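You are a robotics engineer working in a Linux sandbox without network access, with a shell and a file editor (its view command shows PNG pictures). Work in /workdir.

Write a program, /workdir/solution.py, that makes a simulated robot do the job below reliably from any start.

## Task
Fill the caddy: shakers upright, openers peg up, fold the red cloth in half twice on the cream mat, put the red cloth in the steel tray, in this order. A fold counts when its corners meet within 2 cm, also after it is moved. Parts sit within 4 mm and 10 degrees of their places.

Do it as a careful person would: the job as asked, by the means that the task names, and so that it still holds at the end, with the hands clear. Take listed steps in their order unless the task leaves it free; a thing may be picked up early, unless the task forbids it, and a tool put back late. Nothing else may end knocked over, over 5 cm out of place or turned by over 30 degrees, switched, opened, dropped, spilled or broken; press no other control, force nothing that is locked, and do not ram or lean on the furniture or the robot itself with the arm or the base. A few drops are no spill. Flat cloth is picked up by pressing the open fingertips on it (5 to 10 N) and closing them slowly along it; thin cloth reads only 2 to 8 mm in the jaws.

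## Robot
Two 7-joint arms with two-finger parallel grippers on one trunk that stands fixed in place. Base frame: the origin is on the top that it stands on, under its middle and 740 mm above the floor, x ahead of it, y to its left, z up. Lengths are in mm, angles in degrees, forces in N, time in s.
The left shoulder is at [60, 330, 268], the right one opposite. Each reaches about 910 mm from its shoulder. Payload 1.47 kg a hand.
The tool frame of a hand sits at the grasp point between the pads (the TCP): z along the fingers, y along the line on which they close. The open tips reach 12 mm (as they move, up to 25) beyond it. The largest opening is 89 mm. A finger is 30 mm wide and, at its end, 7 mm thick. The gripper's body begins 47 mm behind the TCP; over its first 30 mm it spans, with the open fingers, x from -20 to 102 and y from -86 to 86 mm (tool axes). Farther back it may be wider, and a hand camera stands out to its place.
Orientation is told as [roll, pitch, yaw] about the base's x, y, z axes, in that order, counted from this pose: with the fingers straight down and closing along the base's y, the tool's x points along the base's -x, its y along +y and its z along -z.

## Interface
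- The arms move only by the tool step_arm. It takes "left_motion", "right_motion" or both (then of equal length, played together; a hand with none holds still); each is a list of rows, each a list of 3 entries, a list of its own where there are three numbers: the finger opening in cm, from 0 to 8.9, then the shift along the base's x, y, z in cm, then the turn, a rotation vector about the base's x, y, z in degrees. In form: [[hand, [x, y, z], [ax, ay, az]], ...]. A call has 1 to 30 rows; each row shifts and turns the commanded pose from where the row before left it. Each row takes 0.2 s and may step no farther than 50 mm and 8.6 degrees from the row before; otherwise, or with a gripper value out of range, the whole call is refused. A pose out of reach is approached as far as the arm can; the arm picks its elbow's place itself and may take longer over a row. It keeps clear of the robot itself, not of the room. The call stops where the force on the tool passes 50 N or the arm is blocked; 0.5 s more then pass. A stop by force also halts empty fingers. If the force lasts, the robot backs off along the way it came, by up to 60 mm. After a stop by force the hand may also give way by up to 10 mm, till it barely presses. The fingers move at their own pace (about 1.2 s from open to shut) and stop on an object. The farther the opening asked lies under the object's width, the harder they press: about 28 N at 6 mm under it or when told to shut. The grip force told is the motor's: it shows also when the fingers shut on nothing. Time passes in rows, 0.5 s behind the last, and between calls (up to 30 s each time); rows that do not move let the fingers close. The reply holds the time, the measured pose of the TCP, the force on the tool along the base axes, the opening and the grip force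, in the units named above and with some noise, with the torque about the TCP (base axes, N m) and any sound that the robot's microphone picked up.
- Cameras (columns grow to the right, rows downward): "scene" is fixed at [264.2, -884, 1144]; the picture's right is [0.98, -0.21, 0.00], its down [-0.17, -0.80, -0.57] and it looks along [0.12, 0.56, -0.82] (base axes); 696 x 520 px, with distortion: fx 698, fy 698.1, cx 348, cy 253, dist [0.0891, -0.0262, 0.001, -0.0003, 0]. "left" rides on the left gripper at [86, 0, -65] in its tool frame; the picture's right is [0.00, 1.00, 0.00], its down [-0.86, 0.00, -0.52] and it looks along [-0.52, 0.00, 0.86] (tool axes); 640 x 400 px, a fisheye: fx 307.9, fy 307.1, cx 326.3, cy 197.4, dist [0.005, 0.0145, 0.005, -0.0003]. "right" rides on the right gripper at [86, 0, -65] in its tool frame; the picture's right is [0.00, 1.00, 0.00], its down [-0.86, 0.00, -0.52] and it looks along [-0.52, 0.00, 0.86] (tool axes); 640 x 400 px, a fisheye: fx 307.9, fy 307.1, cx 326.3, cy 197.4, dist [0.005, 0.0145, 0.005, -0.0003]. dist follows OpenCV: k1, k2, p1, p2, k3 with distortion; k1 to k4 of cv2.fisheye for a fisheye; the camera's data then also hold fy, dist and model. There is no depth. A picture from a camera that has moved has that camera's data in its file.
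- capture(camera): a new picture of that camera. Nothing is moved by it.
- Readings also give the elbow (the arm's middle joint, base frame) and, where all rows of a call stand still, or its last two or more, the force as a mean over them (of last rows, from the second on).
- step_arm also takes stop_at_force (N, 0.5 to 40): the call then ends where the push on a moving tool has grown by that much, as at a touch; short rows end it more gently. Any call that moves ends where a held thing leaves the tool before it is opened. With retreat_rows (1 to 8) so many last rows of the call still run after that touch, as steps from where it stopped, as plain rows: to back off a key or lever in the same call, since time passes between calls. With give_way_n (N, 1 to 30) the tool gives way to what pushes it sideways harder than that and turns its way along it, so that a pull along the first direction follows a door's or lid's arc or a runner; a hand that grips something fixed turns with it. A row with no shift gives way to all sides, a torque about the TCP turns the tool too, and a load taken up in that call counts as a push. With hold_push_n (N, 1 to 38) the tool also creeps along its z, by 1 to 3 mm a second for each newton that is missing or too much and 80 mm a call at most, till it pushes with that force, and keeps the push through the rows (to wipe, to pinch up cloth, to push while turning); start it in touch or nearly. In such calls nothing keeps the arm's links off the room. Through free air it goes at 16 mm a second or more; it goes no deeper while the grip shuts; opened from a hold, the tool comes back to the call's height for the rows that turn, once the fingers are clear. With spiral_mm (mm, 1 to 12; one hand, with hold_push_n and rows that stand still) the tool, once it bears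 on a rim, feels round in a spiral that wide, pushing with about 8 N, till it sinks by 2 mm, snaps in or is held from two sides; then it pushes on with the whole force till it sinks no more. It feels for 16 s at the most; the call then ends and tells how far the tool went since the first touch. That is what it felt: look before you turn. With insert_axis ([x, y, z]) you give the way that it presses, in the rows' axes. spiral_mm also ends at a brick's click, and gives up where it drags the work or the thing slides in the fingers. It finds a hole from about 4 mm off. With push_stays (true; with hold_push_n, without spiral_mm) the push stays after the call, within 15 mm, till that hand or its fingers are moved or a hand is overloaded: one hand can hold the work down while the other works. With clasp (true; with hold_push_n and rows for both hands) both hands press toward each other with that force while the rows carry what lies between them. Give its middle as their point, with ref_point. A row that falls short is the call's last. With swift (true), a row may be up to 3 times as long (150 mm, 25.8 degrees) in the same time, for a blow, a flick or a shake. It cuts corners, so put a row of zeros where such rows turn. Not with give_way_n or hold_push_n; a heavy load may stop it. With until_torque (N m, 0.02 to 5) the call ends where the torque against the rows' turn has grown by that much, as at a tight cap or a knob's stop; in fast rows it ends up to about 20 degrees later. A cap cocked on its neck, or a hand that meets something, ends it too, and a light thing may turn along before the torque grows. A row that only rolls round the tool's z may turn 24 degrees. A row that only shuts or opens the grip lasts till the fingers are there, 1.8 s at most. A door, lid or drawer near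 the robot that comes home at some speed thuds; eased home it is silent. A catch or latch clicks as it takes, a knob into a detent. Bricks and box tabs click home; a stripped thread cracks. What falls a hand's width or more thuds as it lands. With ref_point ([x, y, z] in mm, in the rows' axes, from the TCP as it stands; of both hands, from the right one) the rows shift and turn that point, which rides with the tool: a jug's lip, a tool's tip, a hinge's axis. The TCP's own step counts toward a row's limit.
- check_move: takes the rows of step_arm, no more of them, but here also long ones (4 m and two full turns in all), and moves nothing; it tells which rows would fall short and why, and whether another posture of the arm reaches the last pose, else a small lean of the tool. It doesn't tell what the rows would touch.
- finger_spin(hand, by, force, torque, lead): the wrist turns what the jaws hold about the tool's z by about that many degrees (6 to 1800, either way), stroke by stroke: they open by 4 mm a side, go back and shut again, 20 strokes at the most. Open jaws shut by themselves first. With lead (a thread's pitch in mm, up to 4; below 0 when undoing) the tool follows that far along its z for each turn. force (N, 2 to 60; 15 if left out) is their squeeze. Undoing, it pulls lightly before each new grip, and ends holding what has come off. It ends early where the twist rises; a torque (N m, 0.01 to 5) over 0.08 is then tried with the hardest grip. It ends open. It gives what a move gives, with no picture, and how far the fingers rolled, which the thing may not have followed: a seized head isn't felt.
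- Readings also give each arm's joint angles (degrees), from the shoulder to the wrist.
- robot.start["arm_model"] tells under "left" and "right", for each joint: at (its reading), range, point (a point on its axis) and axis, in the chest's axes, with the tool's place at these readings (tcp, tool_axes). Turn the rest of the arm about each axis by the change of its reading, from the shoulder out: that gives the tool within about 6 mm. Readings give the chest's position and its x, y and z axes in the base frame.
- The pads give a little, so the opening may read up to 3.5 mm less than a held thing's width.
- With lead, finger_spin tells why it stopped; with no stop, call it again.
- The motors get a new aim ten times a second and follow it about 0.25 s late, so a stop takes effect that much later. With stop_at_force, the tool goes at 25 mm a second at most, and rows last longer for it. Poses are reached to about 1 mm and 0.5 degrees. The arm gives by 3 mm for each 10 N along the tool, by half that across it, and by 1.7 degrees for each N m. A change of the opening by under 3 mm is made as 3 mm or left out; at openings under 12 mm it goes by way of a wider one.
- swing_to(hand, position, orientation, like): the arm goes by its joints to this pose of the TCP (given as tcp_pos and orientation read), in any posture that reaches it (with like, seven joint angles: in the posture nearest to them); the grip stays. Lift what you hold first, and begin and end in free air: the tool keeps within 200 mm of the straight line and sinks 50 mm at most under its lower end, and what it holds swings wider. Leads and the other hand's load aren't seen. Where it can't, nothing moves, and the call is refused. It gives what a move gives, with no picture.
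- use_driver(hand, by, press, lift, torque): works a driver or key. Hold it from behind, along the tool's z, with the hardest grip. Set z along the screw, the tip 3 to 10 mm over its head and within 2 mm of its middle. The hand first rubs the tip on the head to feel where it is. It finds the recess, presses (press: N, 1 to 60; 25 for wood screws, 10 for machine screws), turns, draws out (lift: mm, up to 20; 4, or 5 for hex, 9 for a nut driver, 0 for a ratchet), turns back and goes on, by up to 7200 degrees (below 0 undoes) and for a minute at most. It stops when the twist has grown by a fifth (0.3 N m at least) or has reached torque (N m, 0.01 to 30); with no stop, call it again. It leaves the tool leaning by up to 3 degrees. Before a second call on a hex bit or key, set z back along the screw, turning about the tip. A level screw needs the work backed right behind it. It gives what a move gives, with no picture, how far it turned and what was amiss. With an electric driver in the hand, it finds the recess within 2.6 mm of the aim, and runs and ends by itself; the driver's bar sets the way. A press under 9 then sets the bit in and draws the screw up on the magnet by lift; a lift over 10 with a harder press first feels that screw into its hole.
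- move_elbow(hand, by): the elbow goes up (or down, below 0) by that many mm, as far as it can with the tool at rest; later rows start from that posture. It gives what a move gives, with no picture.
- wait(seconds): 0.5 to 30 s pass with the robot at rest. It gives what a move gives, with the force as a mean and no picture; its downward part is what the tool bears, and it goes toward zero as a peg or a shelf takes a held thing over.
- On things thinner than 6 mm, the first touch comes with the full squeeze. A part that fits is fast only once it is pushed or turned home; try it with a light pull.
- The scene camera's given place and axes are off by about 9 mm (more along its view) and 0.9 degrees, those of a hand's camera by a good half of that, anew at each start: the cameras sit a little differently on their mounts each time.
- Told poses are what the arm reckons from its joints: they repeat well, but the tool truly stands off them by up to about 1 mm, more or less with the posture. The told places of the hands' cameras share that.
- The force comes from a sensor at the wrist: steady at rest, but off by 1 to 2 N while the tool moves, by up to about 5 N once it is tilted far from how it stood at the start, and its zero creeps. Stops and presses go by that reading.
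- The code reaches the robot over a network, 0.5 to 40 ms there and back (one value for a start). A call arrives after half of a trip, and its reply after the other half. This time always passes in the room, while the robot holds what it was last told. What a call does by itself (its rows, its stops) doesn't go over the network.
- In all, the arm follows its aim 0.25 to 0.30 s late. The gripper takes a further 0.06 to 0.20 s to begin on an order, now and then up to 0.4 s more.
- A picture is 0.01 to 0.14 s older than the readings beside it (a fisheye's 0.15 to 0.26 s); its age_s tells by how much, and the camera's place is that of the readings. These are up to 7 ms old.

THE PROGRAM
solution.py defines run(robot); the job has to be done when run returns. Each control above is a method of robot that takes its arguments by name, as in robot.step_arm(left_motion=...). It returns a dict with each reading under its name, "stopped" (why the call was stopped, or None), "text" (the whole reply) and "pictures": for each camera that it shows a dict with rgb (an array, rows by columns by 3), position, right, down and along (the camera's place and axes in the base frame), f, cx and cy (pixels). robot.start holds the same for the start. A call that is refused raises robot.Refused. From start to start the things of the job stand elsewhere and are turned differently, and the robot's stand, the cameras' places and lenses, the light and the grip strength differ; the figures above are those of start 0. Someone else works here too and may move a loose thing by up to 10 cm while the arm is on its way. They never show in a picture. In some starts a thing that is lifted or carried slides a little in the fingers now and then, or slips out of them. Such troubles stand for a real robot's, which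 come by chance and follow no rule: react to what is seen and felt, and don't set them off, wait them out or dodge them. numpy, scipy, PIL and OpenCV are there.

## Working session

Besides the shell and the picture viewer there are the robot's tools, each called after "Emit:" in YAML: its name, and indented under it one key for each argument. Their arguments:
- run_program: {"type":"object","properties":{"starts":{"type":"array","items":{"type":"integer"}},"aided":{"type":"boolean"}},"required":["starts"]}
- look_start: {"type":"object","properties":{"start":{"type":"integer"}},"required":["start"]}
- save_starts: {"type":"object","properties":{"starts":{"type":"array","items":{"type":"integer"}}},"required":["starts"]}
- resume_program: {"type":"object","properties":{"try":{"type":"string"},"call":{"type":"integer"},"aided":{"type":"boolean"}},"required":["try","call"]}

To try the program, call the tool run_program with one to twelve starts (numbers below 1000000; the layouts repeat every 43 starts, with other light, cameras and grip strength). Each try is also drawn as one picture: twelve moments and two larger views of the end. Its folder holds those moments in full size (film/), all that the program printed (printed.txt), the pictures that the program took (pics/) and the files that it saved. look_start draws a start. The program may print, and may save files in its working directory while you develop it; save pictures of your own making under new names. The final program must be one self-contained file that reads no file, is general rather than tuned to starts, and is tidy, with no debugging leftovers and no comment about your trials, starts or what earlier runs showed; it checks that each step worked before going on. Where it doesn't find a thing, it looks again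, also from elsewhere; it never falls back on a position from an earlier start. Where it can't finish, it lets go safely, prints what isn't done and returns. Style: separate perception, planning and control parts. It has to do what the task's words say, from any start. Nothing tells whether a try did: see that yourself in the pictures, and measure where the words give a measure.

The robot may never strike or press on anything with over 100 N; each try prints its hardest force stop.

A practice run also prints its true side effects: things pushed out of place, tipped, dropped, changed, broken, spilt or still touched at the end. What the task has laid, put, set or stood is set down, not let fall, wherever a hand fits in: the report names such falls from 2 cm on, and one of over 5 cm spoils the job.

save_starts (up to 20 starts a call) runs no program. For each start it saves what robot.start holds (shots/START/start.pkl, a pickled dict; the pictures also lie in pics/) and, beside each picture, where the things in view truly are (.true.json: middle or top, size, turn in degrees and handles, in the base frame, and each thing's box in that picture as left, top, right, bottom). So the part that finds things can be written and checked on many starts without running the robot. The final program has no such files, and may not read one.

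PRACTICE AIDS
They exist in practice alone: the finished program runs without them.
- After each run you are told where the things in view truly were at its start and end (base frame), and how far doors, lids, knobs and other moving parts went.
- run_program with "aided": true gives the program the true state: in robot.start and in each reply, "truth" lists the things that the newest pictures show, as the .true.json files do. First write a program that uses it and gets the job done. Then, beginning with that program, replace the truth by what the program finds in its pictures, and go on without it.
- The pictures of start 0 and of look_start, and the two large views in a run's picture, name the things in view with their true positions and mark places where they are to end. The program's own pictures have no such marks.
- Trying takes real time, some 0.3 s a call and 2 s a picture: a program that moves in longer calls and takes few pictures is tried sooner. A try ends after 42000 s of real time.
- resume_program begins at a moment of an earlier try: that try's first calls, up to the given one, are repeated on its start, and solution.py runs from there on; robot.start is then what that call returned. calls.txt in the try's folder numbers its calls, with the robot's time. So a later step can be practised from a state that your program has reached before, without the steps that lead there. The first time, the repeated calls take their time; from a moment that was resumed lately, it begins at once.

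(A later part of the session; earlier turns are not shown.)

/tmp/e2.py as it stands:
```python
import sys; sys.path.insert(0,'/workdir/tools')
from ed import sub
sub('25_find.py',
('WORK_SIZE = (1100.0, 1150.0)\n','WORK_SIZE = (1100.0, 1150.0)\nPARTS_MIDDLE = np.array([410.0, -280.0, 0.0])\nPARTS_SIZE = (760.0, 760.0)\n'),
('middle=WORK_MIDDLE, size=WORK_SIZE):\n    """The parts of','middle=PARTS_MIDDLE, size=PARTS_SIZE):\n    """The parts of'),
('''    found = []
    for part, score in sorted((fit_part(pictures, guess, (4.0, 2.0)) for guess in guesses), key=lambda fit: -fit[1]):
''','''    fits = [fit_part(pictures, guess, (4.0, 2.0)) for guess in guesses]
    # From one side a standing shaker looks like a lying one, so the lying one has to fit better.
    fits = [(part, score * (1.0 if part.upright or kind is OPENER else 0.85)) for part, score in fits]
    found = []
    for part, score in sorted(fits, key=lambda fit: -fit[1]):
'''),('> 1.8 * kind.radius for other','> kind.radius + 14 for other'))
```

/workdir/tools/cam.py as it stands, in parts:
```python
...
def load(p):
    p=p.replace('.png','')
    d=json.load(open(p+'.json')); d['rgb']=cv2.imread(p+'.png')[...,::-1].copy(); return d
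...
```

```bash
cd /workdir; cat > /tmp/a1.py <<'EOF'
import pickle,glob,numpy as np
for run in sorted(glob.glob('runs/013_start*'),key=lambda r:int(r.split('start')[1])):
    S=[pickle.load(open(f,'rb')) for f in sorted(glob.glob(run+'/stage*.pkl'))]
    log=pickle.load(open(run+'/log.pkl','rb'))
    P=[(n,kw,r) for n,name,kw,r in log if 'hold_push_n' in kw]
    if len(S)<2: continue
    o=np.array(S[0]['t']['own_corners'],float)[:,:2]
    n,kw,r=P[0]; pre=[x for x in log if x[0]==n-1][0][3]
    ax=((o[2]+o[3])-(o[0]+o[1])); ax/=np.linalg.norm(ax)
    L=(o[0]+o[3])/2; R=(o[1]+o[2])/2; cr=(L-R)/np.linalg.norm(L-R); ax=np.array([cr[1],-cr[0]])
    f=lambda r,s,E:((np.array(r[s+'_tcp_pos'][:2])-E)@np.array([ax,cr]).T).round(1)
    c=S[1]['c']
    print(run[5:],'L pre',f(pre,'left',L),'post',f(r,'left',L),'R pre',f(pre,'right',R),'post',f(r,'right',R),'->',(c[0]-c[3]).round(),(c[1]-c[2]).round())
print(S[0]['t'] if S else '')
print(pickle.load(open('runs/013_start0/stage1.pkl','rb'))['t'])
EOF
python3 /tmp/a1.py
```

```text
013_start0 L pre [ -5.9 -26.3] post [ -4.6 -27.7] R pre [-0.6 13. ] post [ 1.3 14.7] -> [26. 25.] [-3. 25.]
013_start1 L pre [ -1.3 -30. ] post [  0.9 -31.1] R pre [ 0.5 11.6] post [ 2.1 12.9] -> [-11.   2.] [-1.  1.]
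013_start2 L pre [ -7.7 -27.3] post [ -5.7 -28.1] R pre [-5.  13.9] post [-3.  14.8] -> [27. 24.] [-2. 24.]
013_start4 L pre [ -2.4 -28.1] post [ -2.1 -30.2] R pre [-1.2 14. ] post [ 0.5 13. ] -> [26. 25.] [-2. 25.]
013_start5 L pre [ -2.1 -25.8] post [ -0.3 -27.2] R pre [-0.8 14.7] post [ 1.6 16. ] -> [-8.  3.] [-2.  3.]
013_start7 L pre [ -3.3 -28.2] post [ -2.8 -29.7] R pre [-1.5 13. ] post [ 0.  12.9] -> [27. 24.] [-2. 23.]
013_start9 L pre [  5.4 -28.5] post [  4.6 -30.3] R pre [ 4.7 11.5] post [ 7.  10.7] -> [-9.  2.] [-2.  2.]
013_start12 L pre [ -1.6 -28. ] post [ -2.2 -30.2] R pre [-2.  15.5] post [-0.4 14.7] -> [-8.  6.] [-8.  2.]
013_start14 L pre [ -5.5 -26.2] post [ -3.8 -26.9] R pre [-2.8 15.5] post [-1.3 16.8] -> [26. 27.] [-6. 25.]
013_start22 L pre [ -1.9 -26.3] post [  0.2 -28. ] R pre [ 2.7 14.2] post [ 4.2 14.9] -> [-8.  4.] [-6.  3.]
{'name': 'red cloth', 'centre': [301.0, 47.0, 5.0], 'corners': [[263.0, -188.0, 6.0], [532.0, 84.0, 5.0], [329.0, 280.0, 5.0], [59.0, 8.0, 5.0]], 'top_z': 7.0, 'own_corners': [[59.0, 8.0, 5.0], [263.0, -188.0, 6.0], [532.0, 84.0, 5.0], [329.0, 280.0, 5.0]], 'lies_open': 1.0}
{'name': 'red cloth', 'centre': [503.0, 18.0, 6.0], 'corners': [[413.0, -132.0, 5.0], [598.0, -125.0, 17.0], [600.0, 155.0, 13.0], [399.0, 150.0, 6.0]], 'top_z': 19.0, 'own_corners': [[425.0, 175.0, 5.0], [410.0, -107.0, 8.0], [413.0, -132.0, 5.0], [399.0, 150.0, 6.0]], 'lies_open': 0.56}
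```

```bash
cd /workdir; ls -la exp; cat exp/e4.py | head -120
```

```text
total 28
drwxr-xr-x  2 agent agent 4096 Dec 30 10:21 .
drwxr-xr-x 11 agent agent 4096 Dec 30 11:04 ..
-rw-r--r--  1 agent agent  955 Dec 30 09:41 e1.py
-rw-r--r--  1 agent agent 1466 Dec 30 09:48 e2.py
-rw-r--r--  1 agent agent 2270 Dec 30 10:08 e3.py
-rw-r--r--  1 agent agent 3773 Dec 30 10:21 e4.py
-rw-r--r--  1 agent agent 3754 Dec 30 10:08 lib.py
UP=np.array([0,0,1.])
def pinch(b,P,RR,w,F,z0=70):
    b.path({h:[([*P[h][:2],z0],RR[h],w),([*P[h][:2],35],RR[h],w)] for h in P},step=49)
    b.path({h:[(None,None,None),(None,None,13)] for h in P},n=[4,1],hold_push_n=F,tag='gather')
    b.path({h:[(None,None,0),(None,None,0)] for h in P},n=[1,1],tag='shut')
def liftlay(b,RR,h,d,end,rl,look=False):
    P={k:b.pos(k) for k in RR}; d=np.array([*d,0.]); ax=np.cross(UP,d)
    def pose(k,s,z,a):
        Q=Rot.from_rotvec(ax*a,degrees=True).as_matrix()@RR[k]
        tip=np.array([*P[k][:2],0])+d*s+UP*z
        return (tip-Q[:,2]*25,Q,0)
    s0=end-h-35
    if look:
        b.path({k:[pose(k,0,45,0)] for k in RR},n=[3],tag='lift0'); b.cap('right'); cloth(b)
        b.path({k:[pose(k,s0,h+15,0)] for k in RR},n=[7],tag='lift')
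    else: b.path({k:[pose(k,0,40,0),pose(k,s0,h+15,0)] for k in RR},n=[2,7],tag='lift')
    if b.last['stopped']: b.cap('scene'); raise SystemExit
    if look: b.cap('right'); cloth(b)
    b.path({k:[pose(k,s0+35,h-15,0),pose(k,end-20,22,rl),pose(k,end,14,rl)] for k in RR},n=[3,8,2],tag='lay')
    b.path({k:[(None,None,25),(b.pos(k)+d*25+UP*20,None,25),(b.pos(k)+d*25+UP*130,RR[k],40)] for k in RR},n=[1,2,4],tag='release')
    for k in RR: b.cap(k)
    return cloth(b)
def run(robot):
    b=Bot(robot); v=VAR[tuple(robot.start['left_tcp_pos'])]; print(v)
    T={t['name']:t for t in robot.start['truth']}
    nl,nr,fr,fl=np.array(T['red cloth']['own_corners']); cy=(nl+nr+fr+fl)[1]/4
    face(b,{'left':270,'right':90})
    both(b,[([400,200,200],None,48)],[([400,-150,200],None,48)],step=49)
    RR={'left':down(270),'right':down(90)}
    pinch(b,{'left':(nl+fl)/2+[0,-24,0],'right':(nr+fr)/2+[0,22,0]},RR,48,7)
    t=liftlay(b,RR,191,(1,0),100,15)
    k=np.array(t['corners']); o=np.array(t['own_corners']); my=o[:,1].mean(); x0=max(o[:2,0].mean(),o[2:,0].mean()); x1=np.sort(k[:,0])[2:].mean()
    both(b,[([x1-18,my+100,150],None,v['w2'])],[([x0+15,my-100,150],None,v['w2'])],step=49)
    face(b,{'left':180,'right':0})
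    RR={'left':down(180),'right':down(0)}
    P={'left':[x1-18,my],'right':[x0+15,my]}
    pinch(b,P,RR,v['w2'],v['F'])
    b.cap('right'); cloth(b)
    if not 4<b.last['right_width']<11:
        b.path({'right':[(b.pos('right')+UP*6,None,0),(None,None,v['w2'])]},n=[1,1],tag='reopen')
        b.cap('right'); cloth(b)
        pinch(b,{'right':P['right']},RR,v['w2'],v['F'],40)
        b.cap('right'); cloth(b)
    t=liftlay(b,RR,141,(0,-1),70,10,True)
    k=np.array(t['corners']); y0=np.sort(k[:,1])[:2].mean(); xm=k[:,0].mean()
    both(b,[([400,250,200],None,40)],[([xm,y0,150],None,60)],step=49)
    RR={'right':down(0)}
    pinch(b,{'right':[xm,y0+22]},RR,60,8,80)
    b.cap('right'); cloth(b)
    tx,ty=T['tray']['top'][:2]; p=b.pos('right')
    if v['mode']=='drag':
        z=25+v['z']; way=[]
        p0=p[:2]; p3=np.array([tx,ty-70]); p1=p0+[60,-30]; p2=p3+[0,200]
        for u in np.linspace(0,1,17)[1:]:
            q=(1-u)**3*p0+3*u*(1-u)**2*p1+3*u*u*(1-u)*p2+u**3*p3
            way.append(([*q,min(z,35+u*8*30) if u<.99 else 45],down(40*np.sin(np.pi*u)),0))
        b.path({'right':way[:9]},n=[1]*9,tag='drag'); b.cap('scene'); b.cap('right'); cloth(b)
        b.path({'right':way[9:]},n=[1]*7,tag='drag'); b.cap('right'); cloth(b)
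    else:
        b.path({'right':[(p+UP*40,None,0),([p[0],p[1],200],None,0),([tx,ty+100,200],None,0),(None,None,0)]},n=[2,5,10,2],tag='carry'); b.cap('scene'); b.cap('right'); cloth(b)
        b.path({'right':[([tx,ty+75,170],None,0),([tx,ty-50,48],None,0),([tx,ty-70,42],None,0)]},n=[2,8,2],tag='lay'); b.cap('right'); cloth(b)
    p=b.pos('right')
    b.path({'right':[(None,None,25),(p+[0,-12,25],None,25),(p+[0,40,170],None,60)]},n=[1,2,4],tag='release')
    b.cap('right'); b.cap('scene'); cloth(b)
    b.save()
```

```bash
cd /workdir; for s in 12; do echo == $s; cut -c1-330 runs/013_start$s/out.txt | sed -n '/TRUE 1/,/TRUE 3/p'; done; ls runs/013_start12/pics runs/013_start12/film; cat tools/v.sh
```

```text
== 12
  TRUE 1 [[-59.3, 138.3], [-54.6, -144.6], [-46.8, -146.7], [-50.8, 132.6]] top 19.0 centre [39. -7.]
#39 [108.6] step_arm25  r p[342.0, -153.3, 180.7] o[0.0, 0.2, 34.4] F[-0.3, 0.2, -0.2] w59.6 g0.2 j[84, -36, -48, 146, -29, 63, -158] (30s)
#40 [112.4] step_arm13  l p[274.5, 138.0, 179.5] o[0.1, -0.2, -137.4] F[0.3, 0.1, -0.2] w60.0 g0.1 j[33, -34, 9, 156, 6, 58, 79] (17s)
  CHECK every row is in reach ['stopped', 'every row is in reach', 'truth', 'pictures']
#41 [114.0] step_arm5  l p[367.2, 46.5, 70.1] o[0.0, 0.2, -137.3] F[0.4, 0.0, -0.5] w60.0 g0.1 j[30, 6, 13, 139, -3, 35, 87] | r p[250.8, -61.2, 69.3] o[-0.1, 0.0, 34.8] F[-0.1, -0.2, -0.2] w59.6 g0.1 j[99, -12, -46, 156, -17, 33, -148] (7s)
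#42 [115.0] step_arm2  l p[367.2, 46.7, 34.8] o[0.1, 0.2, -137.4] F[0.1, 0.1, -0.4] w60.0 g0.0 j[30, 12, 12, 140, -6, 29, 90] | r p[251.4, -61.3, 35.1] o[0.0, -0.1, 34.8] F[-0.2, 0.4, -0.2] w59.6 g0.1 j[103, -3, -50, 158, -6, 24, -156] (6s)
#43 [118.4] step_arm5 {'hold_push_n': 16} l p[370.5, 43.2, 30.8] o[0.2, 0.0, -137.4] F[-1.7, 1.7, 15.7] w13.2 g5.0 j[30, 13, 12, 139, -6, 28, 90] | r p[253.8, -55.5, 31.9] o[0.7, -0.7, 35.0] F[-0.6, 2.7, 14.4] w12.4 g4.9 j[104, -1, -49, 157, 0, 22, -160] (60s)
#44 [119.6] step_arm1  l p[370.1, 42.9, 30.7] o[0.4, 0.2, -137.5] F[-0.9, 0.7, 14.8] w7.2 g23.8 j[30, 13, 12, 139, -6, 28, 90] | r p[253.3, -55.7, 31.9] o[0.5, -1.1, 35.1] F[-1.6, 3.0, 16.1] w4.0 g27.6 j[103, -1, -49, 158, -2, 22, -159] (26s)
#45 [121.0] step_arm4  l p[363.4, 48.5, 56.2] o[-0.2, 0.0, -137.1] F[-1.1, -1.3, -0.3] w2.4 g9.9 j[30, 8, 13, 140, -3, 32, 88] | r p[248.4, -66.2, 58.6] o[-0.5, 1.0, 34.4] F[1.1, 1.4, -0.3] w4.0 g27.9 j[99, -10, -47, 157, -14, 32, -149] (28s)
#46 [125.2] step_arm18  l p[429.0, -19.2, 38.6] o[-10.1, -0.2, -137.1] F[0.0, -0.6, 0.0] w2.4 g10.8 j[32, 30, 13, 108, -9, 53, 92] | r p[311.3, -127.3, 39.3] o[9.9, 0.1, 34.4] F[-0.3, 0.9, 0.9] w4.0 g28.0 j[111, -18, -83, 159, -19, 26, -169] (73s)
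#47 [126.3] step_arm1  l p[428.5, -18.9, 38.8] o[-10.1, -0.2, -137.1] F[0.2, -0.2, -0.2] w25.2 g0.0 j[32, 30, 13, 109, -9, 53, 92] | r p[310.6, -127.8, 39.1] o[9.9, 0.1, 34.4] F[-0.5, 0.2, -0.3] w24.8 g0.1 j[110, -18, -82, 159, -19, 26, -169] (26s)
#48 [127.3] step_arm2  l p[444.0, -37.8, 59.1] o[-10.2, -0.2, -137.1] F[0.3, 0.0, -0.3] w25.2 g0.0 j[33, 32, 13, 101, -8, 58, 92] | r p[327.8, -145.5, 58.5] o[9.9, 0.0, 34.9] F[-0.4, 0.2, -0.4] w24.8 g0.1 j[103, -26, -80, 156, -30, 34, -165] (17s)
#49 [130.1] step_arm10  l p[275.4, 138.5, 179.7] o[0.3, 0.1, -137.5] F[0.5, -0.1, -0.1] w25.2 g0.1 j[30, -35, 11, 156, 8, 58, 78] | r p[342.6, -152.8, 180.3] o[0.3, -0.1, 34.9] F[-0.3, 0.1, -0.2] w24.8 g0.2 j[86, -37, -50, 146, -31, 63, -157] (10s)
#50 [133.3] step_arm13  l p[280.2, 289.9, 329.8] o[-0.3, 0.2, -60.0] F[0.3, -0.2, -0.3] w25.2 g0.0 j[1, -51, 6, 140, 4, 91, 125] (15s)
#51 [137.3] step_arm16  r p[351.8, -79.6, 214.2] o[-0.1, 16.2, -60.3] F[-0.8, 0.2, -0.5] w24.8 g0.1 j[78, -22, -42, 138, 1, 57, -83] (19s)
#52 [138.9] swing_to {'hand': 'right', 'position': [351.8, -79.6, 214.2], 'orientation': [-0.1, 16.2, -60.3], 'like': [32.31, -16.14, 0.0, 137.21, 18.62, 59.6, -97.18]} r p[351.5, -79.7, 214.5] o[-0.1, 16.0, -60.3] F[-0.8, 0.1, -0.2] w24.8 g0.1 j[32, -16, 0, 137, 18, 60, -97] (11s)
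#53 capture right
#54 [143.6] step_arm18  r p[385.4, -329.8, 293.7] o[-0.1, 16.1, 179.7] F[0.0, 0.4, -0.3] w24.8 g0.2 j[-8, -45, 7, 148, 6, 61, -5] (25s)
#55 capture right
  cloth [[-48.0, -117.1], [125.9, -96.9], [147.5, 25.6], [-82.9, 14.4]] [230.7 136. ]
  TRUE 2 [[-85.3, 17.3], [-52.0, 16.7], [-23.8, 50.6], [-75.3, 13.1]] top 22.0 centre [ 35. -36.]
#56 [147.4] step_arm11  r p[376.4, -71.4, 180.0] o[0.1, 0.3, -131.9] F[-0.2, 0.2, -0.1] w50.0 g0.0 j[12, -10, 26, 134, 5, 54, -13] (14s)
#57 [148.8] swing_to {'hand': 'right', 'position': [376.4, -71.4, 180.0], 'orientation': [0.1, 0.3, -131.9], 'like': [39.19, -8.33, 0.0, 134.34, 0.0, 53.99, -8.72]} r p[376.9, -71.2, 180.1] o[0.1, 0.3, -131.9] F[-0.2, 0.2, 0.0] w50.0 g0.1 j[39, -8, 1, 134, 0, 54, -9] (8s)
  CHECK every row is in reach ['stopped', 'every row is in reach', 'truth', 'pictures']
#58 [150.0] step_arm3  r p[375.1, -72.2, 69.8] o[0.0, -0.1, -131.9] F[-0.4, 0.0, -0.3] w50.0 g0.0 j[38, 4, 1, 141, 0, 34, -9] (9s)
#59 [151.0] step_arm2  r p[377.2, -72.1, 34.4] o[0.0, -0.1, -132.4] F[-0.2, 0.1, -0.2] w50.0 g0.1 j[38, 10, 1, 142, 0, 28, -8] (9s)
#60 [153.5] step_arm5 {'hold_push_n': 8.0} r p[378.9, -70.2, 32.1] o[-0.2, 0.2, -132.3] F[-0.6, 0.4, 7.8] w11.6 g4.9 j[38, 11, 2, 141, 0, 28, -8] (53s)
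#61 [159.1] step_arm1  r p[379.8, -70.6, 32.2] o[-0.2, 0.1, -132.4] F[0.4, -0.2, 7.4] w4.4 g7.6 j[37, 11, 2, 141, 0, 28, -8] (123s)
#62 [160.3] step_arm3  r p[373.8, -73.0, 45.2] o[0.3, 0.1, -132.0] F[-0.2, 0.3, -0.3] w3.6 g6.6 j[38, 8, 2, 142, -1, 30, -8] (27s)
#63 [164.7] step_arm19  r p[646.9, -115.3, 42.3] o[-0.2, -0.3, -134.8] F[-0.2, 0.2, 0.2] w3.6 g6.0 j[24, 43, -5, 87, 4, 51, -28] (89s)
#64 [165.9] step_arm1  r p[646.6, -115.3, 41.9] o[-0.2, -0.3, -134.7] F[-0.1, 0.3, -0.1] w24.8 g0.1 j[24, 43, -5, 87, 4, 51, -28] (18s)
#65 [166.9] step_arm2  r p[655.7, -124.1, 68.1] o[0.3, 0.2, -135.2] F[-0.2, 0.0, -0.4] w24.8 g0.0 j[24, 41, -6, 85, 5, 54, -29] (11s)
#66 [167.8] step_arm2  r p[645.5, -115.1, 119.3] o[-0.3, -0.1, -134.7] F[-0.2, 0.3, -0.2] w24.8 g0.1 j[25, 36, -6, 85, 4, 60, -28] (3s)
#67 [171.4] step_arm14  r p[569.6, -61.8, 214.1] o[0.2, 16.2, 149.9] F[0.2, 0.4, -0.2] w24.8 g0.2 j[51, 16, -21, 102, -10, 55, 67] (11s)
#68 [172.6] swing_to {'hand': 'right', 'position': [569.6, -61.8, 214.1], 'orientation': [0.2, 16.2, 149.9], 'like': [32.52, 15.43, 0.0, 102.51, -17.22, 55.78, 71.56]} r p[569.8, -61.6, 213.9] o[0.2, 16.2, 150.0] F[-0.1, 0.2, 0.0] w24.8 g0.0 j[32, 16, 0, 102, -18, 56, 72] (4s)
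#69 capture right
#70 [175.9] step_arm12  r p[384.1, -330.2, 293.5] o[0.0, 16.0, 180.0] F[-0.2, 0.3, -0.3] w24.8 g0.1 j[20, -46, -16, 148, -15, 62, 13] (10s)
#71 [177.1] swing_to {'hand': 'right', 'position': [384.1, -330.2, 293.5], 'orientation': [0.0, 16.0, 180.0], 'like': [-0.04, -44.3, 0.0, 147.74, 0.01, 60.55, -0.05]} r p[384.1, -329.9, 293.9] o[0.1, 16.0, 180.0] F[-0.1, 0.3, -0.2] w24.8 g0.0 j[0, -44, 0, 148, 0, 61, 0] (5s)
#72 capture right
  cloth [[109.5, -352.9], [276.3, -333.6], [303.2, -197.2], [118.6, -183.3]] [185.1 169.8]
  TRUE 3 [[72.2, -237.0], [101.8, -212.9], [128.6, -184.6], [82.8, -234.8]] top 29.0 centre [ 193. -273.]
runs/013_start12/film:
00_0s.png
01_13s.png
02_24s.png
03_39s.png
04_58s.png
05_71s.png
06_91s.png
07_109s.png
08_125s.png
09_144s.png
10_165s.png
11_177s.png

runs/013_start12/pics:
000_left.json
000_left.png
000_right.json
000_right.png
000_scene.json
000_scene.png
009_right.json
009_right.png
013_right.json
013_right.png
016_right.json
016_right.png
020_right.json
020_right.png
024_right.json
024_right.png
027_right.json
027_right.png
029_right.json
029_right.png
053_right.json
053_right.png
073_right.json
073_right.png
076_right.json
076_right.png
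093_right.json
093_right.png
097_right.json
097_right.png
#!/bin/bash
# v.sh run from to [width]
sed 's/ j\[[^]]*\]//; s/ ([0-9]*s)//; s/step_arm/s/; s/swing_to {.*}/swing/; s/stop_at_force/saf/; s/stopped in row/row/; s/(right hand): //' runs/$1/out.txt | awk -v a=$2 -v b=$3 '/^#/{n=substr($1,2)+0} n>=a&&n<=b' | cut -c1-${4:-170}
```

View /workdir/runs/013_start12/pics/053_right.png

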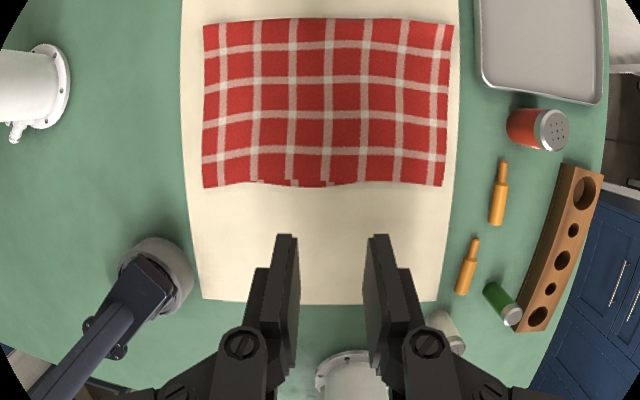

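View /workdir/runs/013_start12/pics/073_right.png

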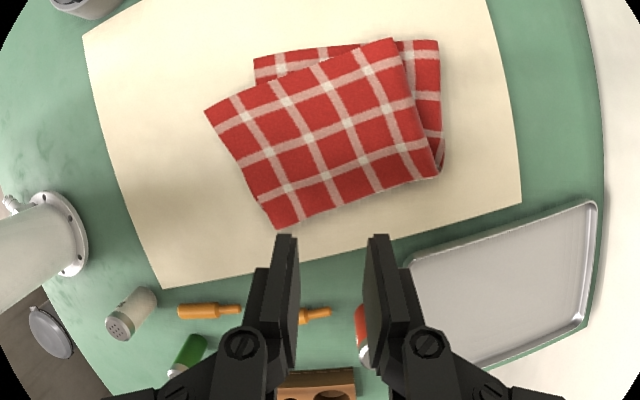

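```bash
cd /workdir; cat exp/e1.py exp/e2.py exp/e3.py
```

```text
def run(robot):
    b=Bot(robot)
    print(type(robot.start.get('truth')), str(robot.start.get('truth'))[:300])
    rep=b.go('left',[400,250,300])
    print(rep.keys(), list(rep['pictures'].keys())); print(rep['text'])
    b.go('right',[400,-336,200],down(0,20)); b.cap('right'); print(b.caprep.keys()); print(b.caprep['text'])
    b.go('right',[351,-336,130],down(90,0)); b.cap('right'); b.cap('scene')
    b.go('right',[390,-215,110],down(90,0)); b.cap('right')
    b.go('right',[390,-215,250],down(0,0)); 
    b.go('right',[400,-100,200],down(90,0))
    r=robot.check_move(left_motion=[[8.9,[0,-20,-10],[-60,0,0]]]); print(r['text'])
    b.go('left',[400,130,200],down(-90,0)); b.go("left",[400,130,200],down(-90,-40)); b.cap('left')
    for g in (40,20,0):
        b.go('right',g=g,n=6); b.cap('left')
    b.go('right',None,down(0,0),89); b.cap('left')
    for g in (40,20,0):
        b.go('right',g=g,n=6); b.cap('left'); b.cap('right')
    b.save()
def run(robot):
    b=Bot(robot)
    c=np.array([t for t in robot.start['truth'] if t['name']=='red cloth'][0]['own_corners']); print(c)
    nl,nr,fr,fl=c
    both(b,[([400,200,250],None,40)],[([400,-200,250],None,40)])
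    roll(b,{'left':270,'right':90})
    RL,RR=down(270),down(90)
    pl=fl+[-28,-18,0]; pr=fr+[-8,18,0]
    both(b,[([pl[0],pl[1],120],RL,40),([pl[0],pl[1],36],RL,40)],[([pr[0],pr[1],120],RR,40),([pr[0],pr[1],36],RR,40)])
    S=[(None,None,None)]
    rep=both(b,S,S,n=[8],hold_push_n=7,tag='press'); print(rep['text'])
    b.cap('left'); b.cap('right')
    rep=both(b,[(None,None,0),(None,None,0)],[(None,None,0),(None,None,0)],n=[10,3],hold_push_n=7,tag='close'); print(rep['text'])
    b.cap('left'); b.cap('right'); cloth(b)
    pl=b.pos('left'); pr=b.pos('right')
    L=383; 
    def arc(p,a,L): return [p[0]-L/2*(1-np.cos(a)),p[1],p[2]+5+0.8*L/2*np.sin(a)]
    A=np.radians(np.arange(10,181,10))
    for seg in (A[:3],A[3:9],A[9:15],A[15:]):
        both(b,[(arc(pl,a,L-56),RL,0) for a in seg],[(arc(pr,a,L-16),RR,0) for a in seg],n=[2]*len(seg),tag='arc')
        b.cap('scene'); b.cap('left'); b.cap('right'); cloth(b)
    both(b,[(None,None,40)],[(None,None,40)],n=[5],tag='open'); b.cap('left'); b.cap('right'); cloth(b)
    both(b,[(b.pos('left')+[0,0,100],None,40),([350,200,250],None,89)],[(b.pos('right')+[0,0,100],None,40),([350,-150,250],None,89)],tag='up')
    b.cap('scene'); b.cap('left'); b.cap('right'); cloth(b)
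    b.save()
VAR={489.9:dict(w=44,nc=1,roll=0,w2=44,F=7),462.4:dict(w=56,nc=1,roll=40,w2=56,F=7),497.2:dict(w=70,nc=1,roll=40,w2=70,F=7),521.5:dict(w=50,nc=1,roll=25,w2=60,F=5)}
def pinch(b,P,RR,w,nc,F):
    b.path({h:[([*P[h][:2],70],RR[h],w),([*P[h][:2],33],RR[h],w)] for h in P})
    b.path({h:[(None,None,None),(None,None,0),(None,None,0)] for h in P},n=[4,nc,2],hold_push_n=F,tag='pinch')
def liftlay(b,RR,h,d,end,rl):
    """d: unit drag direction; end: final shift of the grips"""
    P={k:b.pos(k) for k in RR}; d=np.array([*d,0.]); up=np.array([0,0,1.]); ax=np.cross(up,d)
    def pose(k,s,z,a):
        Q=Rot.from_rotvec(ax*a,degrees=True).as_matrix()@RR[k]
        tip=np.array([*P[k][:2],0])+d*s+up*z
        return (tip-Q[:,2]*25,Q,0)
    s0=end-h-35
    b.path({k:[pose(k,0,40,0),pose(k,s0,h+15,0)] for k in RR},n=[2,7],tag='lift')
    if b.last['stopped']: b.cap('scene'); raise SystemExit
    b.cap('scene'); cloth(b)
    b.path({k:[pose(k,s0+35,h-15,0),pose(k,end-20,22,rl),pose(k,end,12,rl)] for k in RR},n=[3,9,2],tag='lay')
    for k in RR: b.cap(k)
    cloth(b)
    b.path({k:[(None,None,25),(b.pos(k)+d*25+up*20,None,25),(b.pos(k)+d*25+up*150,RR[k],40)] for k in RR},n=[1,2,6],tag='release')
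    for k in RR: b.cap(k)
    return cloth(b)
def run(robot):
    b=Bot(robot); v=VAR[robot.start['left_tcp_pos'][0]]; print(v)
    c=np.array([t for t in robot.start['truth'] if t['name']=='red cloth'][0]['own_corners']); print(c)
    nl,nr,fr,fl=c
    face(b,{'left':270,'right':90})
    both(b,[([400,200,200],None,v['w'])],[([400,-200,200],None,v['w'])],step=49)
    RR={'left':down(270),'right':down(90)}
    pinch(b,{'left':(nl+fl)/2+[0,-24,0],'right':(nr+fr)/2+[0,22,0]},RR,v['w'],v['nc'],v['F'])
    b.cap('left'); b.cap('right'); cloth(b)
    t=liftlay(b,RR,191,(1,0),90,v['roll'])
    k=np.array(t['corners']); m=k.mean(0); x0=np.sort(k[:,0])[:2].mean(); x1=np.sort(k[:,0])[2:].mean()
    both(b,[([x1-22,m[1]+100,150],None,v['w2'])],[([x0+22,m[1]-100,150],None,v['w2'])],step=49)
    face(b,{'left':180,'right':0})
    RR={'left':down(180),'right':down(0)}
    pinch(b,{'left':[x1-24,m[1]],'right':[x0+22,m[1]]},RR,v['w2'],v['nc'],v['F'])
    b.cap('left'); b.cap('right'); cloth(b)
    t=liftlay(b,RR,141,(0,1),70,v['roll'])
    b.cap('scene')
    b.save()
```

```bash
cd /workdir; for r in 002_start1 005_start0 006_start3; do echo == $r; ls runs/$r runs/$r/pics | tr '\n' ' ' | cut -c1-900; echo; grep -c . runs/$r/printed.txt; grep -n "def run" -A6 runs/$r/solution.py | head -12; done; cat tools/mont.py; cat exp/lib.py
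```

```text
== 002_start1
runs/002_start1: pics  runs/002_start1/pics: 000_left.json 000_left.png 000_right.json 000_right.png 000_scene.json 000_scene.png 

== 005_start0
runs/005_start0: calls.txt film film.png log.pkl pics printed.txt solution.py  runs/005_start0/pics: 000_left.json 000_left.png 000_right.json 000_right.png 000_scene.json 000_scene.png 003_right.json 003_right.png 006_right.json 006_right.png 007_scene.json 007_scene.png 009_right.json 009_right.png 017_left.json 017_left.png 019_left.json 019_left.png 022_left.json 022_left.png 024_left.json 024_left.png 027_left.json 027_left.png 029_left.json 029_left.png 030_right.json 030_right.png 033_left.json 033_left.png 034_right.json 034_right.png 036_left.json 036_left.png 037_right.json 037_right.png 

40
56:def run(robot):
57-    b=Bot(robot)
58-    print(type(robot.start.get('truth')), str(robot.start.get('truth'))[:300])
59-    rep=b.go('left',[400,250,300])
60-    print(rep.keys(), list(rep['pictures'].keys())); print(rep['text'])
61-    b.go('right',[400,-336,200],down(0,20)); b.cap('right'); print(b.caprep.keys()); print(b.caprep['text'])
62-    b.go('right',[351,-336,130],down(90,0)); b.cap('right'); b.cap('scene')
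== 006_start3
runs/006_start3: calls.txt film film.png log.pkl pics printed.txt solution.py  runs/006_start3/pics: 000_left.json 000_left.png 000_right.json 000_right.png 000_scene.json 000_scene.png 006_left.json 006_left.png 007_right.json 007_right.png 010_left.json 010_left.png 011_right.json 011_right.png 013_scene.json 013_scene.png 014_left.json 014_left.png 015_right.json 015_right.png 017_scene.json 017_scene.png 018_left.json 018_left.png 019_right.json 019_right.png 021_scene.json 021_scene.png 022_left.json 022_left.png 023_right.json 023_right.png 025_scene.json 025_scene.png 026_left.json 026_left.png 027_right.json 027_right.png 029_left.json 029_left.png 030_right.json 030_right.png 033_scene.json 033_scene.png 034_left.json 034_left.png 035_right.json 035_right.png 

68
63:def run(robot):
64-    b=Bot(robot)
65-    c=np.array([t for t in robot.start['truth'] if t['name']=='red cloth'][0]['own_corners']); print(c)
66-    nl,nr,fr,fl=c
67-    both(b,[([400,200,250],None,40)],[([400,-200,250],None,40)])
68-    roll(b,{'left':270,'right':90})
69-    RL,RR=down(270),down(90)
import sys,cv2,numpy as np
def mont(ims,cols,w,out,labels=None):
    r=[]
    for i,im in enumerate(ims):
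        h=int(im.shape[0]*w/im.shape[1]); im=cv2.resize(im,(w,h),interpolation=cv2.INTER_AREA if w<im.shape[1] else cv2.INTER_CUBIC)
        if labels: cv2.putText(im,str(labels[i]),(4,16),0,0.5,(0,255,255),1)
        r.append(im)
    H=max(i.shape[0] for i in r)
    r=[np.pad(i,((0,H-i.shape[0]),(0,0),(0,0))) for i in r]
    while len(r)%cols: r.append(np.zeros_like(r[0]))
    cv2.imwrite(out,np.vstack([np.hstack(r[i:i+cols]) for i in range(0,len(r),cols)]))
if __name__=='__main__':
    out,cols,w=sys.argv[1],int(sys.argv[2]),int(sys.argv[3]); f=sys.argv[4:]
    mont([cv2.imread(x) for x in f],cols,w,out,['/'.join(x.split('/')[-3:]).replace('/pics','').replace('.png','')[-34:] for x in f])
import numpy as np, pickle, time
from scipy.spatial.transform import Rotation as Rot
R0=np.diag([-1.,1.,-1.])
def ori2R(o): return Rot.from_euler('xyz',o,degrees=True).as_matrix()@R0
def R2ori(R): return Rot.from_matrix(R@R0).as_euler('xyz',degrees=True)
def down(yaw,tilt=0.,roll=0.):
    # tilt>0: camera side up
    return Rot.from_euler('z',yaw,degrees=True).as_matrix()@Rot.from_euler('y',tilt,degrees=True).as_matrix()@Rot.from_euler('x',roll,degrees=True).as_matrix()@R0
class Bot:
    def __init__(s,robot):
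        s.r=robot; s.last=robot.start; s.grip={h:min(89.,robot.start[h+'_width']) for h in('left','right')}; s.log=[]; s.truth={}
        s.note(robot.start,'start')
    def note(s,rep,tag):
        s.last=rep
        for t in (rep.get('truth') or {}).get('things',[]) if isinstance(rep.get('truth'),dict) else (rep.get('truth') or []):
            s.truth.setdefault(t['name'],[])
        s.log.append((tag,{k:v for k,v in rep.items() if k!='pictures'}))
        return rep
    def pos(s,h): return np.array(s.last[h+'_tcp_pos'],float)
    def R(s,h): return ori2R(s.last[h+'_orientation'])
    def show(s,tag,hs=('left','right')):
        r=s.last
        print(f"[{r['time']:.1f}] {tag} stopped={r['stopped']}",' | '.join(f"{h[0]} p{r[h+'_tcp_pos']} o{r[h+'_orientation']} F{r[h+'_wrist_force']} w{r[h+'_width']} g{r[h+'_finger_force']}" for h in hs))
    def rows(s,h,way,n):
        p,R,g=s.pos(h),s.R(h),s.grip[h]; out=[]
        for (p1,R1,g1),k in zip(way,n):
            p1=p if p1 is None else np.array(p1,float); R1=R if R1 is None else R1; g1=g if g1 is None else g1
            rv=Rot.from_matrix(R1@R.T).as_rotvec(degrees=True)/k; d=(p1-p)/k/10
            for i in range(k): out.append([float(g+(g1-g)*(i+1)/k)/10,d.tolist(),rv.tolist()])
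            p,R,g=p1,R1,g1
        s.grip[h]=g
        return out
    def path(s,ways,step=40.,rot=8.,n=None,tag='',**kw):
        if n is None:
            m=len(next(iter(ways.values()))); n=[1]*m
            for h,way in ways.items():
                p,R=s.pos(h),s.R(h)
                for i,(p1,R1,g1) in enumerate(way):
                    p1=p if p1 is None else np.array(p1,float); R1=R if R1 is None else R1
                    n[i]=max(n[i],int(np.ceil(np.linalg.norm(p1-p)/step)),int(np.ceil(np.degrees(Rot.from_matrix(R1@R.T).magnitude())/rot))); p,R=p1,R1
        rows={h:s.rows(h,w,n) for h,w in ways.items()}
        N=sum(n)
        for i in range(0,N,30):
            t=time.time()
            rep=s.note(s.r.step_arm(**{h+'_motion':r[i:i+30] for h,r in rows.items()},**kw),tag)
            s.show(tag+f' ({time.time()-t:.1f}s real)',list(ways))
            if rep['stopped']: break
        return rep
    def go(s,h,p=None,R=None,g=None,**kw):
        if isinstance(kw.get('n'),int): kw['n']=[kw['n']]
        return s.path({h:[(p,R,g)]},**kw)
    def cap(s,c):
        rep=s.r.capture(camera=c); s.log.append(('cap',{k:v for k,v in rep.items() if k!='pictures'})); s.caprep=rep
        return rep['pictures'][c]
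    def save(s): pickle.dump(s.log,open('log.pkl','wb'))
def cloth(b):
    t=[t for t in b.caprep.get('truth',[]) if t['name']=='red cloth']
    print('   TRUTH',t and {k:v for k,v in t[0].items() if k not in('name','box')}); return t[0] if t else None
def roll(b,hs):
    n=max(int(np.ceil(abs(a)/23)) for a in hs.values())
    rep=b.note(b.r.step_arm(**{h+'_motion':[[b.grip[h]/10,[0,0,0],[0,0,a/n]]]*n for h,a in hs.items()}),'roll'); b.show('roll')
def both(b,l,r,**kw): return b.path({'left':l,'right':r},**kw)
def face(b,yaws):
    d={}
    for h,y in yaws.items():
        j7=b.last[h+'_joint angles'][6]; sg=1 if h=='left' else -1
        a=(y-b.last[h+'_orientation'][2])%360
        d[h]=min((a,a-360),key=lambda a:abs(j7+sg*a))
    roll(b,d)grep: runs/002_start1/printed.txt: No such file or directory
grep: runs/002_start1/solution.py: No such file or directory
```

```bash
cd /workdir; cut -c1-330 runs/006_start3/printed.txt | grep -E "TRUTH|close|open|\[\[|^ \[" | head -20; P=runs/006_start3/pics; python3 tools/mont.py view/m.png 3 520 $P/011_right.png $P/015_right.png $P/017_scene.png $P/025_scene.png $P/030_right.png $P/035_right.png
```

```text
[[ 235.  179.    5.]
 [ 233. -104.    6.]
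 [ 616. -113.    5.]
 [ 619.  170.    5.]]
chest axes: [[1.0, 0.0, 0.0003], [0.0, 1.0, 0.0], [-0.0003, 0.0, 1.0]]
[22.0] close (128.2s real) stopped=None l p[591.2, 152.1, 30.0] o[0.2, 0.1, -90.0] F[-1.3, -0.2, 6.9] w2.4 g28.3 | r p[609.2, -92.8, 30.4] o[0.0, -0.2, 90.3] F[-0.7, 0.6, 7.3] w3.2 g6.1
chest axes: [[1.0, 0.0, 0.0003], [0.0, 1.0, 0.0], [-0.0003, 0.0, 1.0]]
   TRUTH {'centre': [448.0, 32.0, 5.0], 'corners': [[612.0, -108.0, 5.0], [606.0, 168.0, 5.0], [258.0, 183.0, 5.0], [252.0, -100.0, 6.0]], 'top_z': 20.0, 'own_corners': [[258.0, 183.0, 5.0], [252.0, -100.0, 6.0], [612.0, -108.0, 5.0], [606.0, 168.0, 5.0]], 'lies_open': 0.97}
   TRUTH {'centre': [442.0, 33.0, 20.0], 'corners': [[583.0, -107.0, 80.0], [574.0, 169.0, 55.0], [257.0, 183.0, 5.0], [253.0, -100.0, 6.0]], 'top_z': 87.0, 'own_corners': [[257.0, 183.0, 5.0], [253.0, -100.0, 6.0], [583.0, -107.0, 80.0], [574.0, 169.0, 55.0]], 'lies_open': 0.88}
   TRUTH {'centre': [393.0, 33.0, 48.0], 'corners': [[253.0, -100.0, 6.0], [455.0, -112.0, 18.0], [458.0, 170.0, 18.0], [257.0, 183.0, 5.0]], 'top_z': 165.0, 'own_corners': [[257.0, 183.0, 5.0], [253.0, -100.0, 6.0], [426.0, -105.0, 157.0], [435.0, 168.0, 127.0]], 'lies_open': 0.55}
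   TRUTH {'centre': [330.0, 33.0, 22.0], 'corners': [[253.0, -100.0, 6.0], [412.0, -108.0, 6.0], [417.0, 172.0, 5.0], [257.0, 183.0, 5.0]], 'top_z': 93.0, 'own_corners': [[257.0, 183.0, 5.0], [253.0, -100.0, 6.0], [266.0, -104.0, 85.0], [292.0, 168.0, 60.0]], 'lies_open': 0.45}
   TRUTH {'centre': [322.0, 36.0, 7.0], 'corners': [[402.0, -108.0, 6.0], [419.0, 171.0, 5.0], [265.0, 190.0, 5.0], [225.0, -86.0, 5.0]], 'top_z': 25.0, 'own_corners': [[265.0, 190.0, 5.0], [246.0, -90.0, 5.0], [242.0, -104.0, 11.0], [281.0, 168.0, 8.0]], 'lies_open': 0.49}
[35.6] open (35.0s real) stopped=None l p[264.4, 151.6, 35.1] o[0.3, 0.2, -90.1] F[0.1, 0.0, 0.1] w40.0 g0.0 | r p[242.5, -92.9, 35.3] o[0.0, 0.1, 90.1] F[0.4, -0.1, 0.1] w40.4 g0.0
   TRUTH {'centre': [323.0, 36.0, 7.0], 'corners': [[401.0, -108.0, 6.0], [420.0, 170.0, 5.0], [264.0, 189.0, 5.0], [226.0, -94.0, 7.0]], 'top_z': 27.0, 'own_corners': [[264.0, 189.0, 5.0], [246.0, -91.0, 5.0], [246.0, -98.0, 27.0], [291.0, 167.0, 8.0]], 'lies_open': 0.5}
   TRUTH {'centre': [323.0, 36.0, 7.0], 'corners': [[401.0, -108.0, 6.0], [420.0, 170.0, 5.0], [264.0, 189.0, 5.0], [226.0, -94.0, 7.0]], 'top_z': 27.0, 'own_corners': [[264.0, 189.0, 5.0], [246.0, -91.0, 5.0], [246.0, -98.0, 27.0], [291.0, 167.0, 8.0]], 'lies_open': 0.5}
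```

View /workdir/view/m.png

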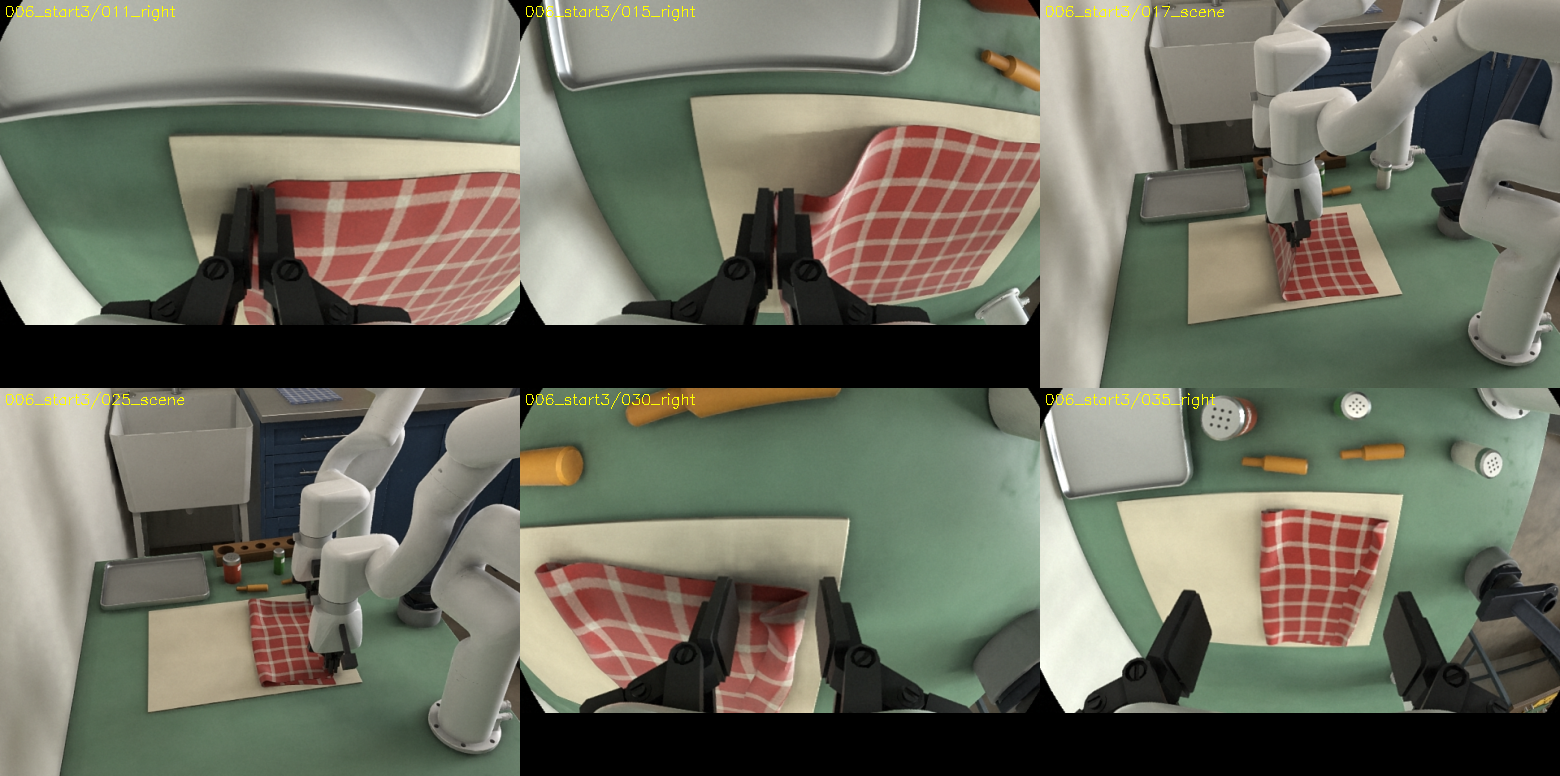

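```bash
cd /workdir; cat src/50_scout.py; cat dev/build.sh dev/var.py; python3 - <<'EOF'
import pickle,json,glob
t=json.load(open(glob.glob('shots/0/*scene.true.json')[0] if glob.glob('shots/0/*scene.true.json') else glob.glob('shots/0/**/*scene.true.json',recursive=True)[0]))
for x in (t if isinstance(t,list) else t['things']): print({k:v for k,v in x.items() if k!='box'})
EOF
```

```text
# ---------------------------------------------------------------- control: looking

PARK = Pose(np.array([280.0, 290.0, 330.0]), 300.0)          # of the left hand
# The place of the right hand's camera and the hand's yaw for the first views of the table.
OVERVIEWS = (((350.0, -250.0, 420.0), 180.0), ((300.0, -250.0, 400.0), 90.0))
# What it looks at when these do not show everything.
SEARCH_TARGETS = ((450, -330, 0), (200, -230, 0), (300, -480, 0), (420, -30, 0), (200, 50, 0), (550, -180, 0))


class Scout:
    """Looks with the right hand's camera and keeps `room` up to date."""

    def __init__(self, rig):
        self.rig = rig
        self.arm = rig.arms["right"]
        self.room = Room()
        self.mount = np.zeros(6)
        self.table = None

    def shoot(self):
        return self.rig.robot.capture(camera="right")["pictures"]["right"]

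    def look(self):
        return Picture(self.shoot(), self.mount, self.table)

    def look_at(self, target, distance, yaws=range(0, 360, 15), aims=(0, 15)):
        """A picture of the target from the best pose that the hand can get to."""
        start, joints = self.rig.pose("right"), self.rig.joints("right")
        for pose, posture in plan_looks(self.arm, self.room, target, distance, yaws, aims)[:12]:
            if plan_travel(self.arm, self.room, start, joints, pose, self.rig.opening["right"]) is not None:
                self.rig.travel("right", self.room, pose, posture)
                return self.look()
        raise Failure("there is no place to look from")

    def park_left(self):
        start = self.rig.pose("left")
        raised = start.at_height(max(start.point[2], PARK.point[2]))
        aside = replace(raised, point=PARK.point)
        self.rig.move({"left": [raised, aside, *straight(aside, PARK)]})

    def unwind(self):
        """Turns the right hand away from the end of its wrist's range."""
        start = self.rig.pose("right")
        turn = self.arm.sense * np.clip(self.rig.joints("right")[6], -80, 80)
        self.rig.move({"right": [replace(start, yaw=start.yaw + turn)]})

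    def overviews(self):
        shots = []
        for place, yaw in OVERVIEWS:
            pose = Pose(np.zeros(3), yaw, CAMERA_LEAN).carrying(CAMERA, np.array(place))
            (posture,), _ = self.arm.postures([pose])
            self.rig.travel("right", self.room, self.arm.wound(pose, posture), posture)
            shots.append(self.shoot())
        return shots

    def search(self, pictures, find, what):
        """What find(pictures) gives, with pictures from elsewhere added until it gives something."""
        for target in SEARCH_TARGETS:
            if (found := find(pictures)) is not None:
                return found
            try:
                pictures.append(self.look_at(np.array(target, float), 380.0))
            except Failure as failure:
                print(f"A look was left out: {failure}")
        if (found := find(pictures)) is None:
            raise Failure(f"{what} was not found")
        return found

    def survey(self):
        """Finds the mat, calibrates the camera on the cloth and then finds everything else."""
        self.park_left()
        self.unwind()
        shots = self.overviews()
        self.table = table_colour(shots)
        pictures = [Picture(shot, self.mount, self.table) for shot in shots]
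        self.find_surroundings(pictures)
        middle = self.room.mat.middle
        azimuth = bearing(middle - self.arm.shoulder)
        for distance, turn in ((240.0, 60), (380.0, 150), (240.0, 240)):
            pictures.append(self.look_at(middle, distance, yaws=azimuth + turn + np.array([0, -15, 15, -30, 30])))
        self.mount = calibrate_mount([picture.shot for picture in pictures[-3:]], self.table, middle)
        pictures = [Picture(picture.shot, self.mount, self.table) for picture in pictures]
        self.find_surroundings(pictures)
        self.find_parts(pictures)

    def find_surroundings(self, pictures):
        room = self.room
        room.mat = self.search(pictures, lambda seen: find_sheet(seen, ["cream", "cloth"], MAT_SIZE, MAT_TOP), "the mat")
        room.wall = find_wall(pictures, room.mat)
        room.tray = self.search(pictures, lambda seen: find_sheet(seen, ["steel"], TRAY_SIZE, TRAY_RIM - 2), "the tray")

    def find_parts(self, pictures):
        """Finds the caddy and the parts that are not in it yet."""
        room = self.room
        room.caddy = self.search(pictures, lambda seen: find_caddy(seen, room.filled), "the caddy")
        wanted = [kind for hole, (kind, _, _) in enumerate(HOLES) if hole not in room.filled]
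        loose = []
        for kind in dict.fromkeys(wanted):
            def enough(seen):
                parts = find_parts(seen, kind, room.floor)
                return parts[:wanted.count(kind)] if len(parts) >= wanted.count(kind) else None

            loose += self.search(pictures, enough, f"the {kind.name}")
        room.loose = tuple(loose)

    def check_caddy(self):
        """Looks into the caddy and notes which of its holes are filled."""
        room = self.room
        picture = self.look_at(room.caddy.middle, 270.0, yaws=room.caddy.angle + np.arange(0, 360, 30))
        caddy, share = fit_caddy([picture], room.caddy, room.filled)
        room.caddy = caddy if share > 0.5 else find_caddy([picture], room.filled) or room.caddy
        room.filled = filled_holes(picture, room.caddy)
        print("  check", round(share, 2), sorted(room.filled))
        return picture

    def find_parts_anew(self):
        """Looks for the caddy and the parts again, first where the hand is."""
        pictures = []
        try:
            pictures.append(self.look_at(level(self.rig.pose("right").point, 0), 300.0))
        except Failure as failure:
            print(f"A look was left out: {failure}")
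        pictures += [Picture(shot, self.mount, self.table) for shot in self.overviews()]
        self.room.caddy = self.search(pictures, lambda seen: find_caddy(seen, self.room.filled), "the caddy")
        self.find_parts([*pictures, self.check_caddy()])
#!/bin/bash
# build.sh run-file : dev build
cd /workdir; cat $(ls src/*.py | grep -v 90_) "$@" dev/spy.py > solution.py; python3 -c "import ast;ast.parse(open('solution.py').read())"
import pickle,sys
def write(table,out='/workdir/dev/_var.py'):
    V={tuple(pickle.load(open(f'/workdir/shots/{s}/start.pkl','rb'))['left_tcp_pos']):dict(v,start=s) for s,v in table.items()}
    assert len(V)==len(table); open(out,'w').write('\nVAR='+repr(V)+'\n'); print(list(table))
{'name': 'stall caddy', 'centre': [351.0, -336.0, 16.0], 'size': [260.0, 66.0, 32.0], 'yaw': 4.0, 'tilt': 0, 'foot_top_z': [0.0, 32.0]}
{'name': 'salt shaker', 'centre': [154.0, -274.0, 37.0], 'size': [36.0, 36.0, 74.0], 'yaw': -149.0, 'tilt': 0, 'foot_top_z': [0.0, 74.0]}
{'name': 'peg opener', 'centre': [370.0, -247.0, 9.0], 'size': [20.0, 20.0, 82.0], 'yaw': -87.0, 'tilt': 90, 'foot_top_z': [-4.0, 22.0]}
{'name': 'mint shaker', 'centre': [161.0, -161.0, 37.0], 'size': [29.0, 29.0, 74.0], 'yaw': 70.0, 'tilt': 0, 'foot_top_z': [0.0, 74.0]}
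{'name': 'peg opener', 'centre': [403.0, -177.0, 9.0], 'size': [20.0, 20.0, 82.0], 'yaw': -82.0, 'tilt': 90, 'foot_top_z': [-4.0, 22.0]}
{'name': 'spice shaker', 'centre': [289.0, -251.0, 37.0], 'size': [46.0, 46.0, 74.0], 'yaw': -92.0, 'tilt': 0, 'foot_top_z': [0.0, 74.0]}
{'name': 'red cloth', 'centre': [421.0, 21.0, 5.0], 'corners': [[605.0, -123.0, 5.0], [611.0, 159.0, 5.0], [228.0, 172.0, 5.0], [223.0, -110.0, 6.0]], 'top_z': 7.0, 'own_corners': [[228.0, 172.0, 5.0], [223.0, -110.0, 6.0], [605.0, -123.0, 5.0], [611.0, 159.0, 5.0]], 'lies_open': 1.0}
{'name': 'cream mat', 'top': [429.0, 30.0, 4.0], 'size': [320.0, 434.0], 'yaw': -90.0}
{'name': 'tray', 'top': [640.0, -266.0, 4.0], 'size': [264.0, 204.0], 'yaw': -3.0}
{'name': 'steel tray', 'centre': [640.0, -266.0, 10.0], 'size': [270.0, 210.0, 20.0], 'yaw': -3.0, 'tilt': 0, 'foot_top_z': [0.0, 20.0]}
```

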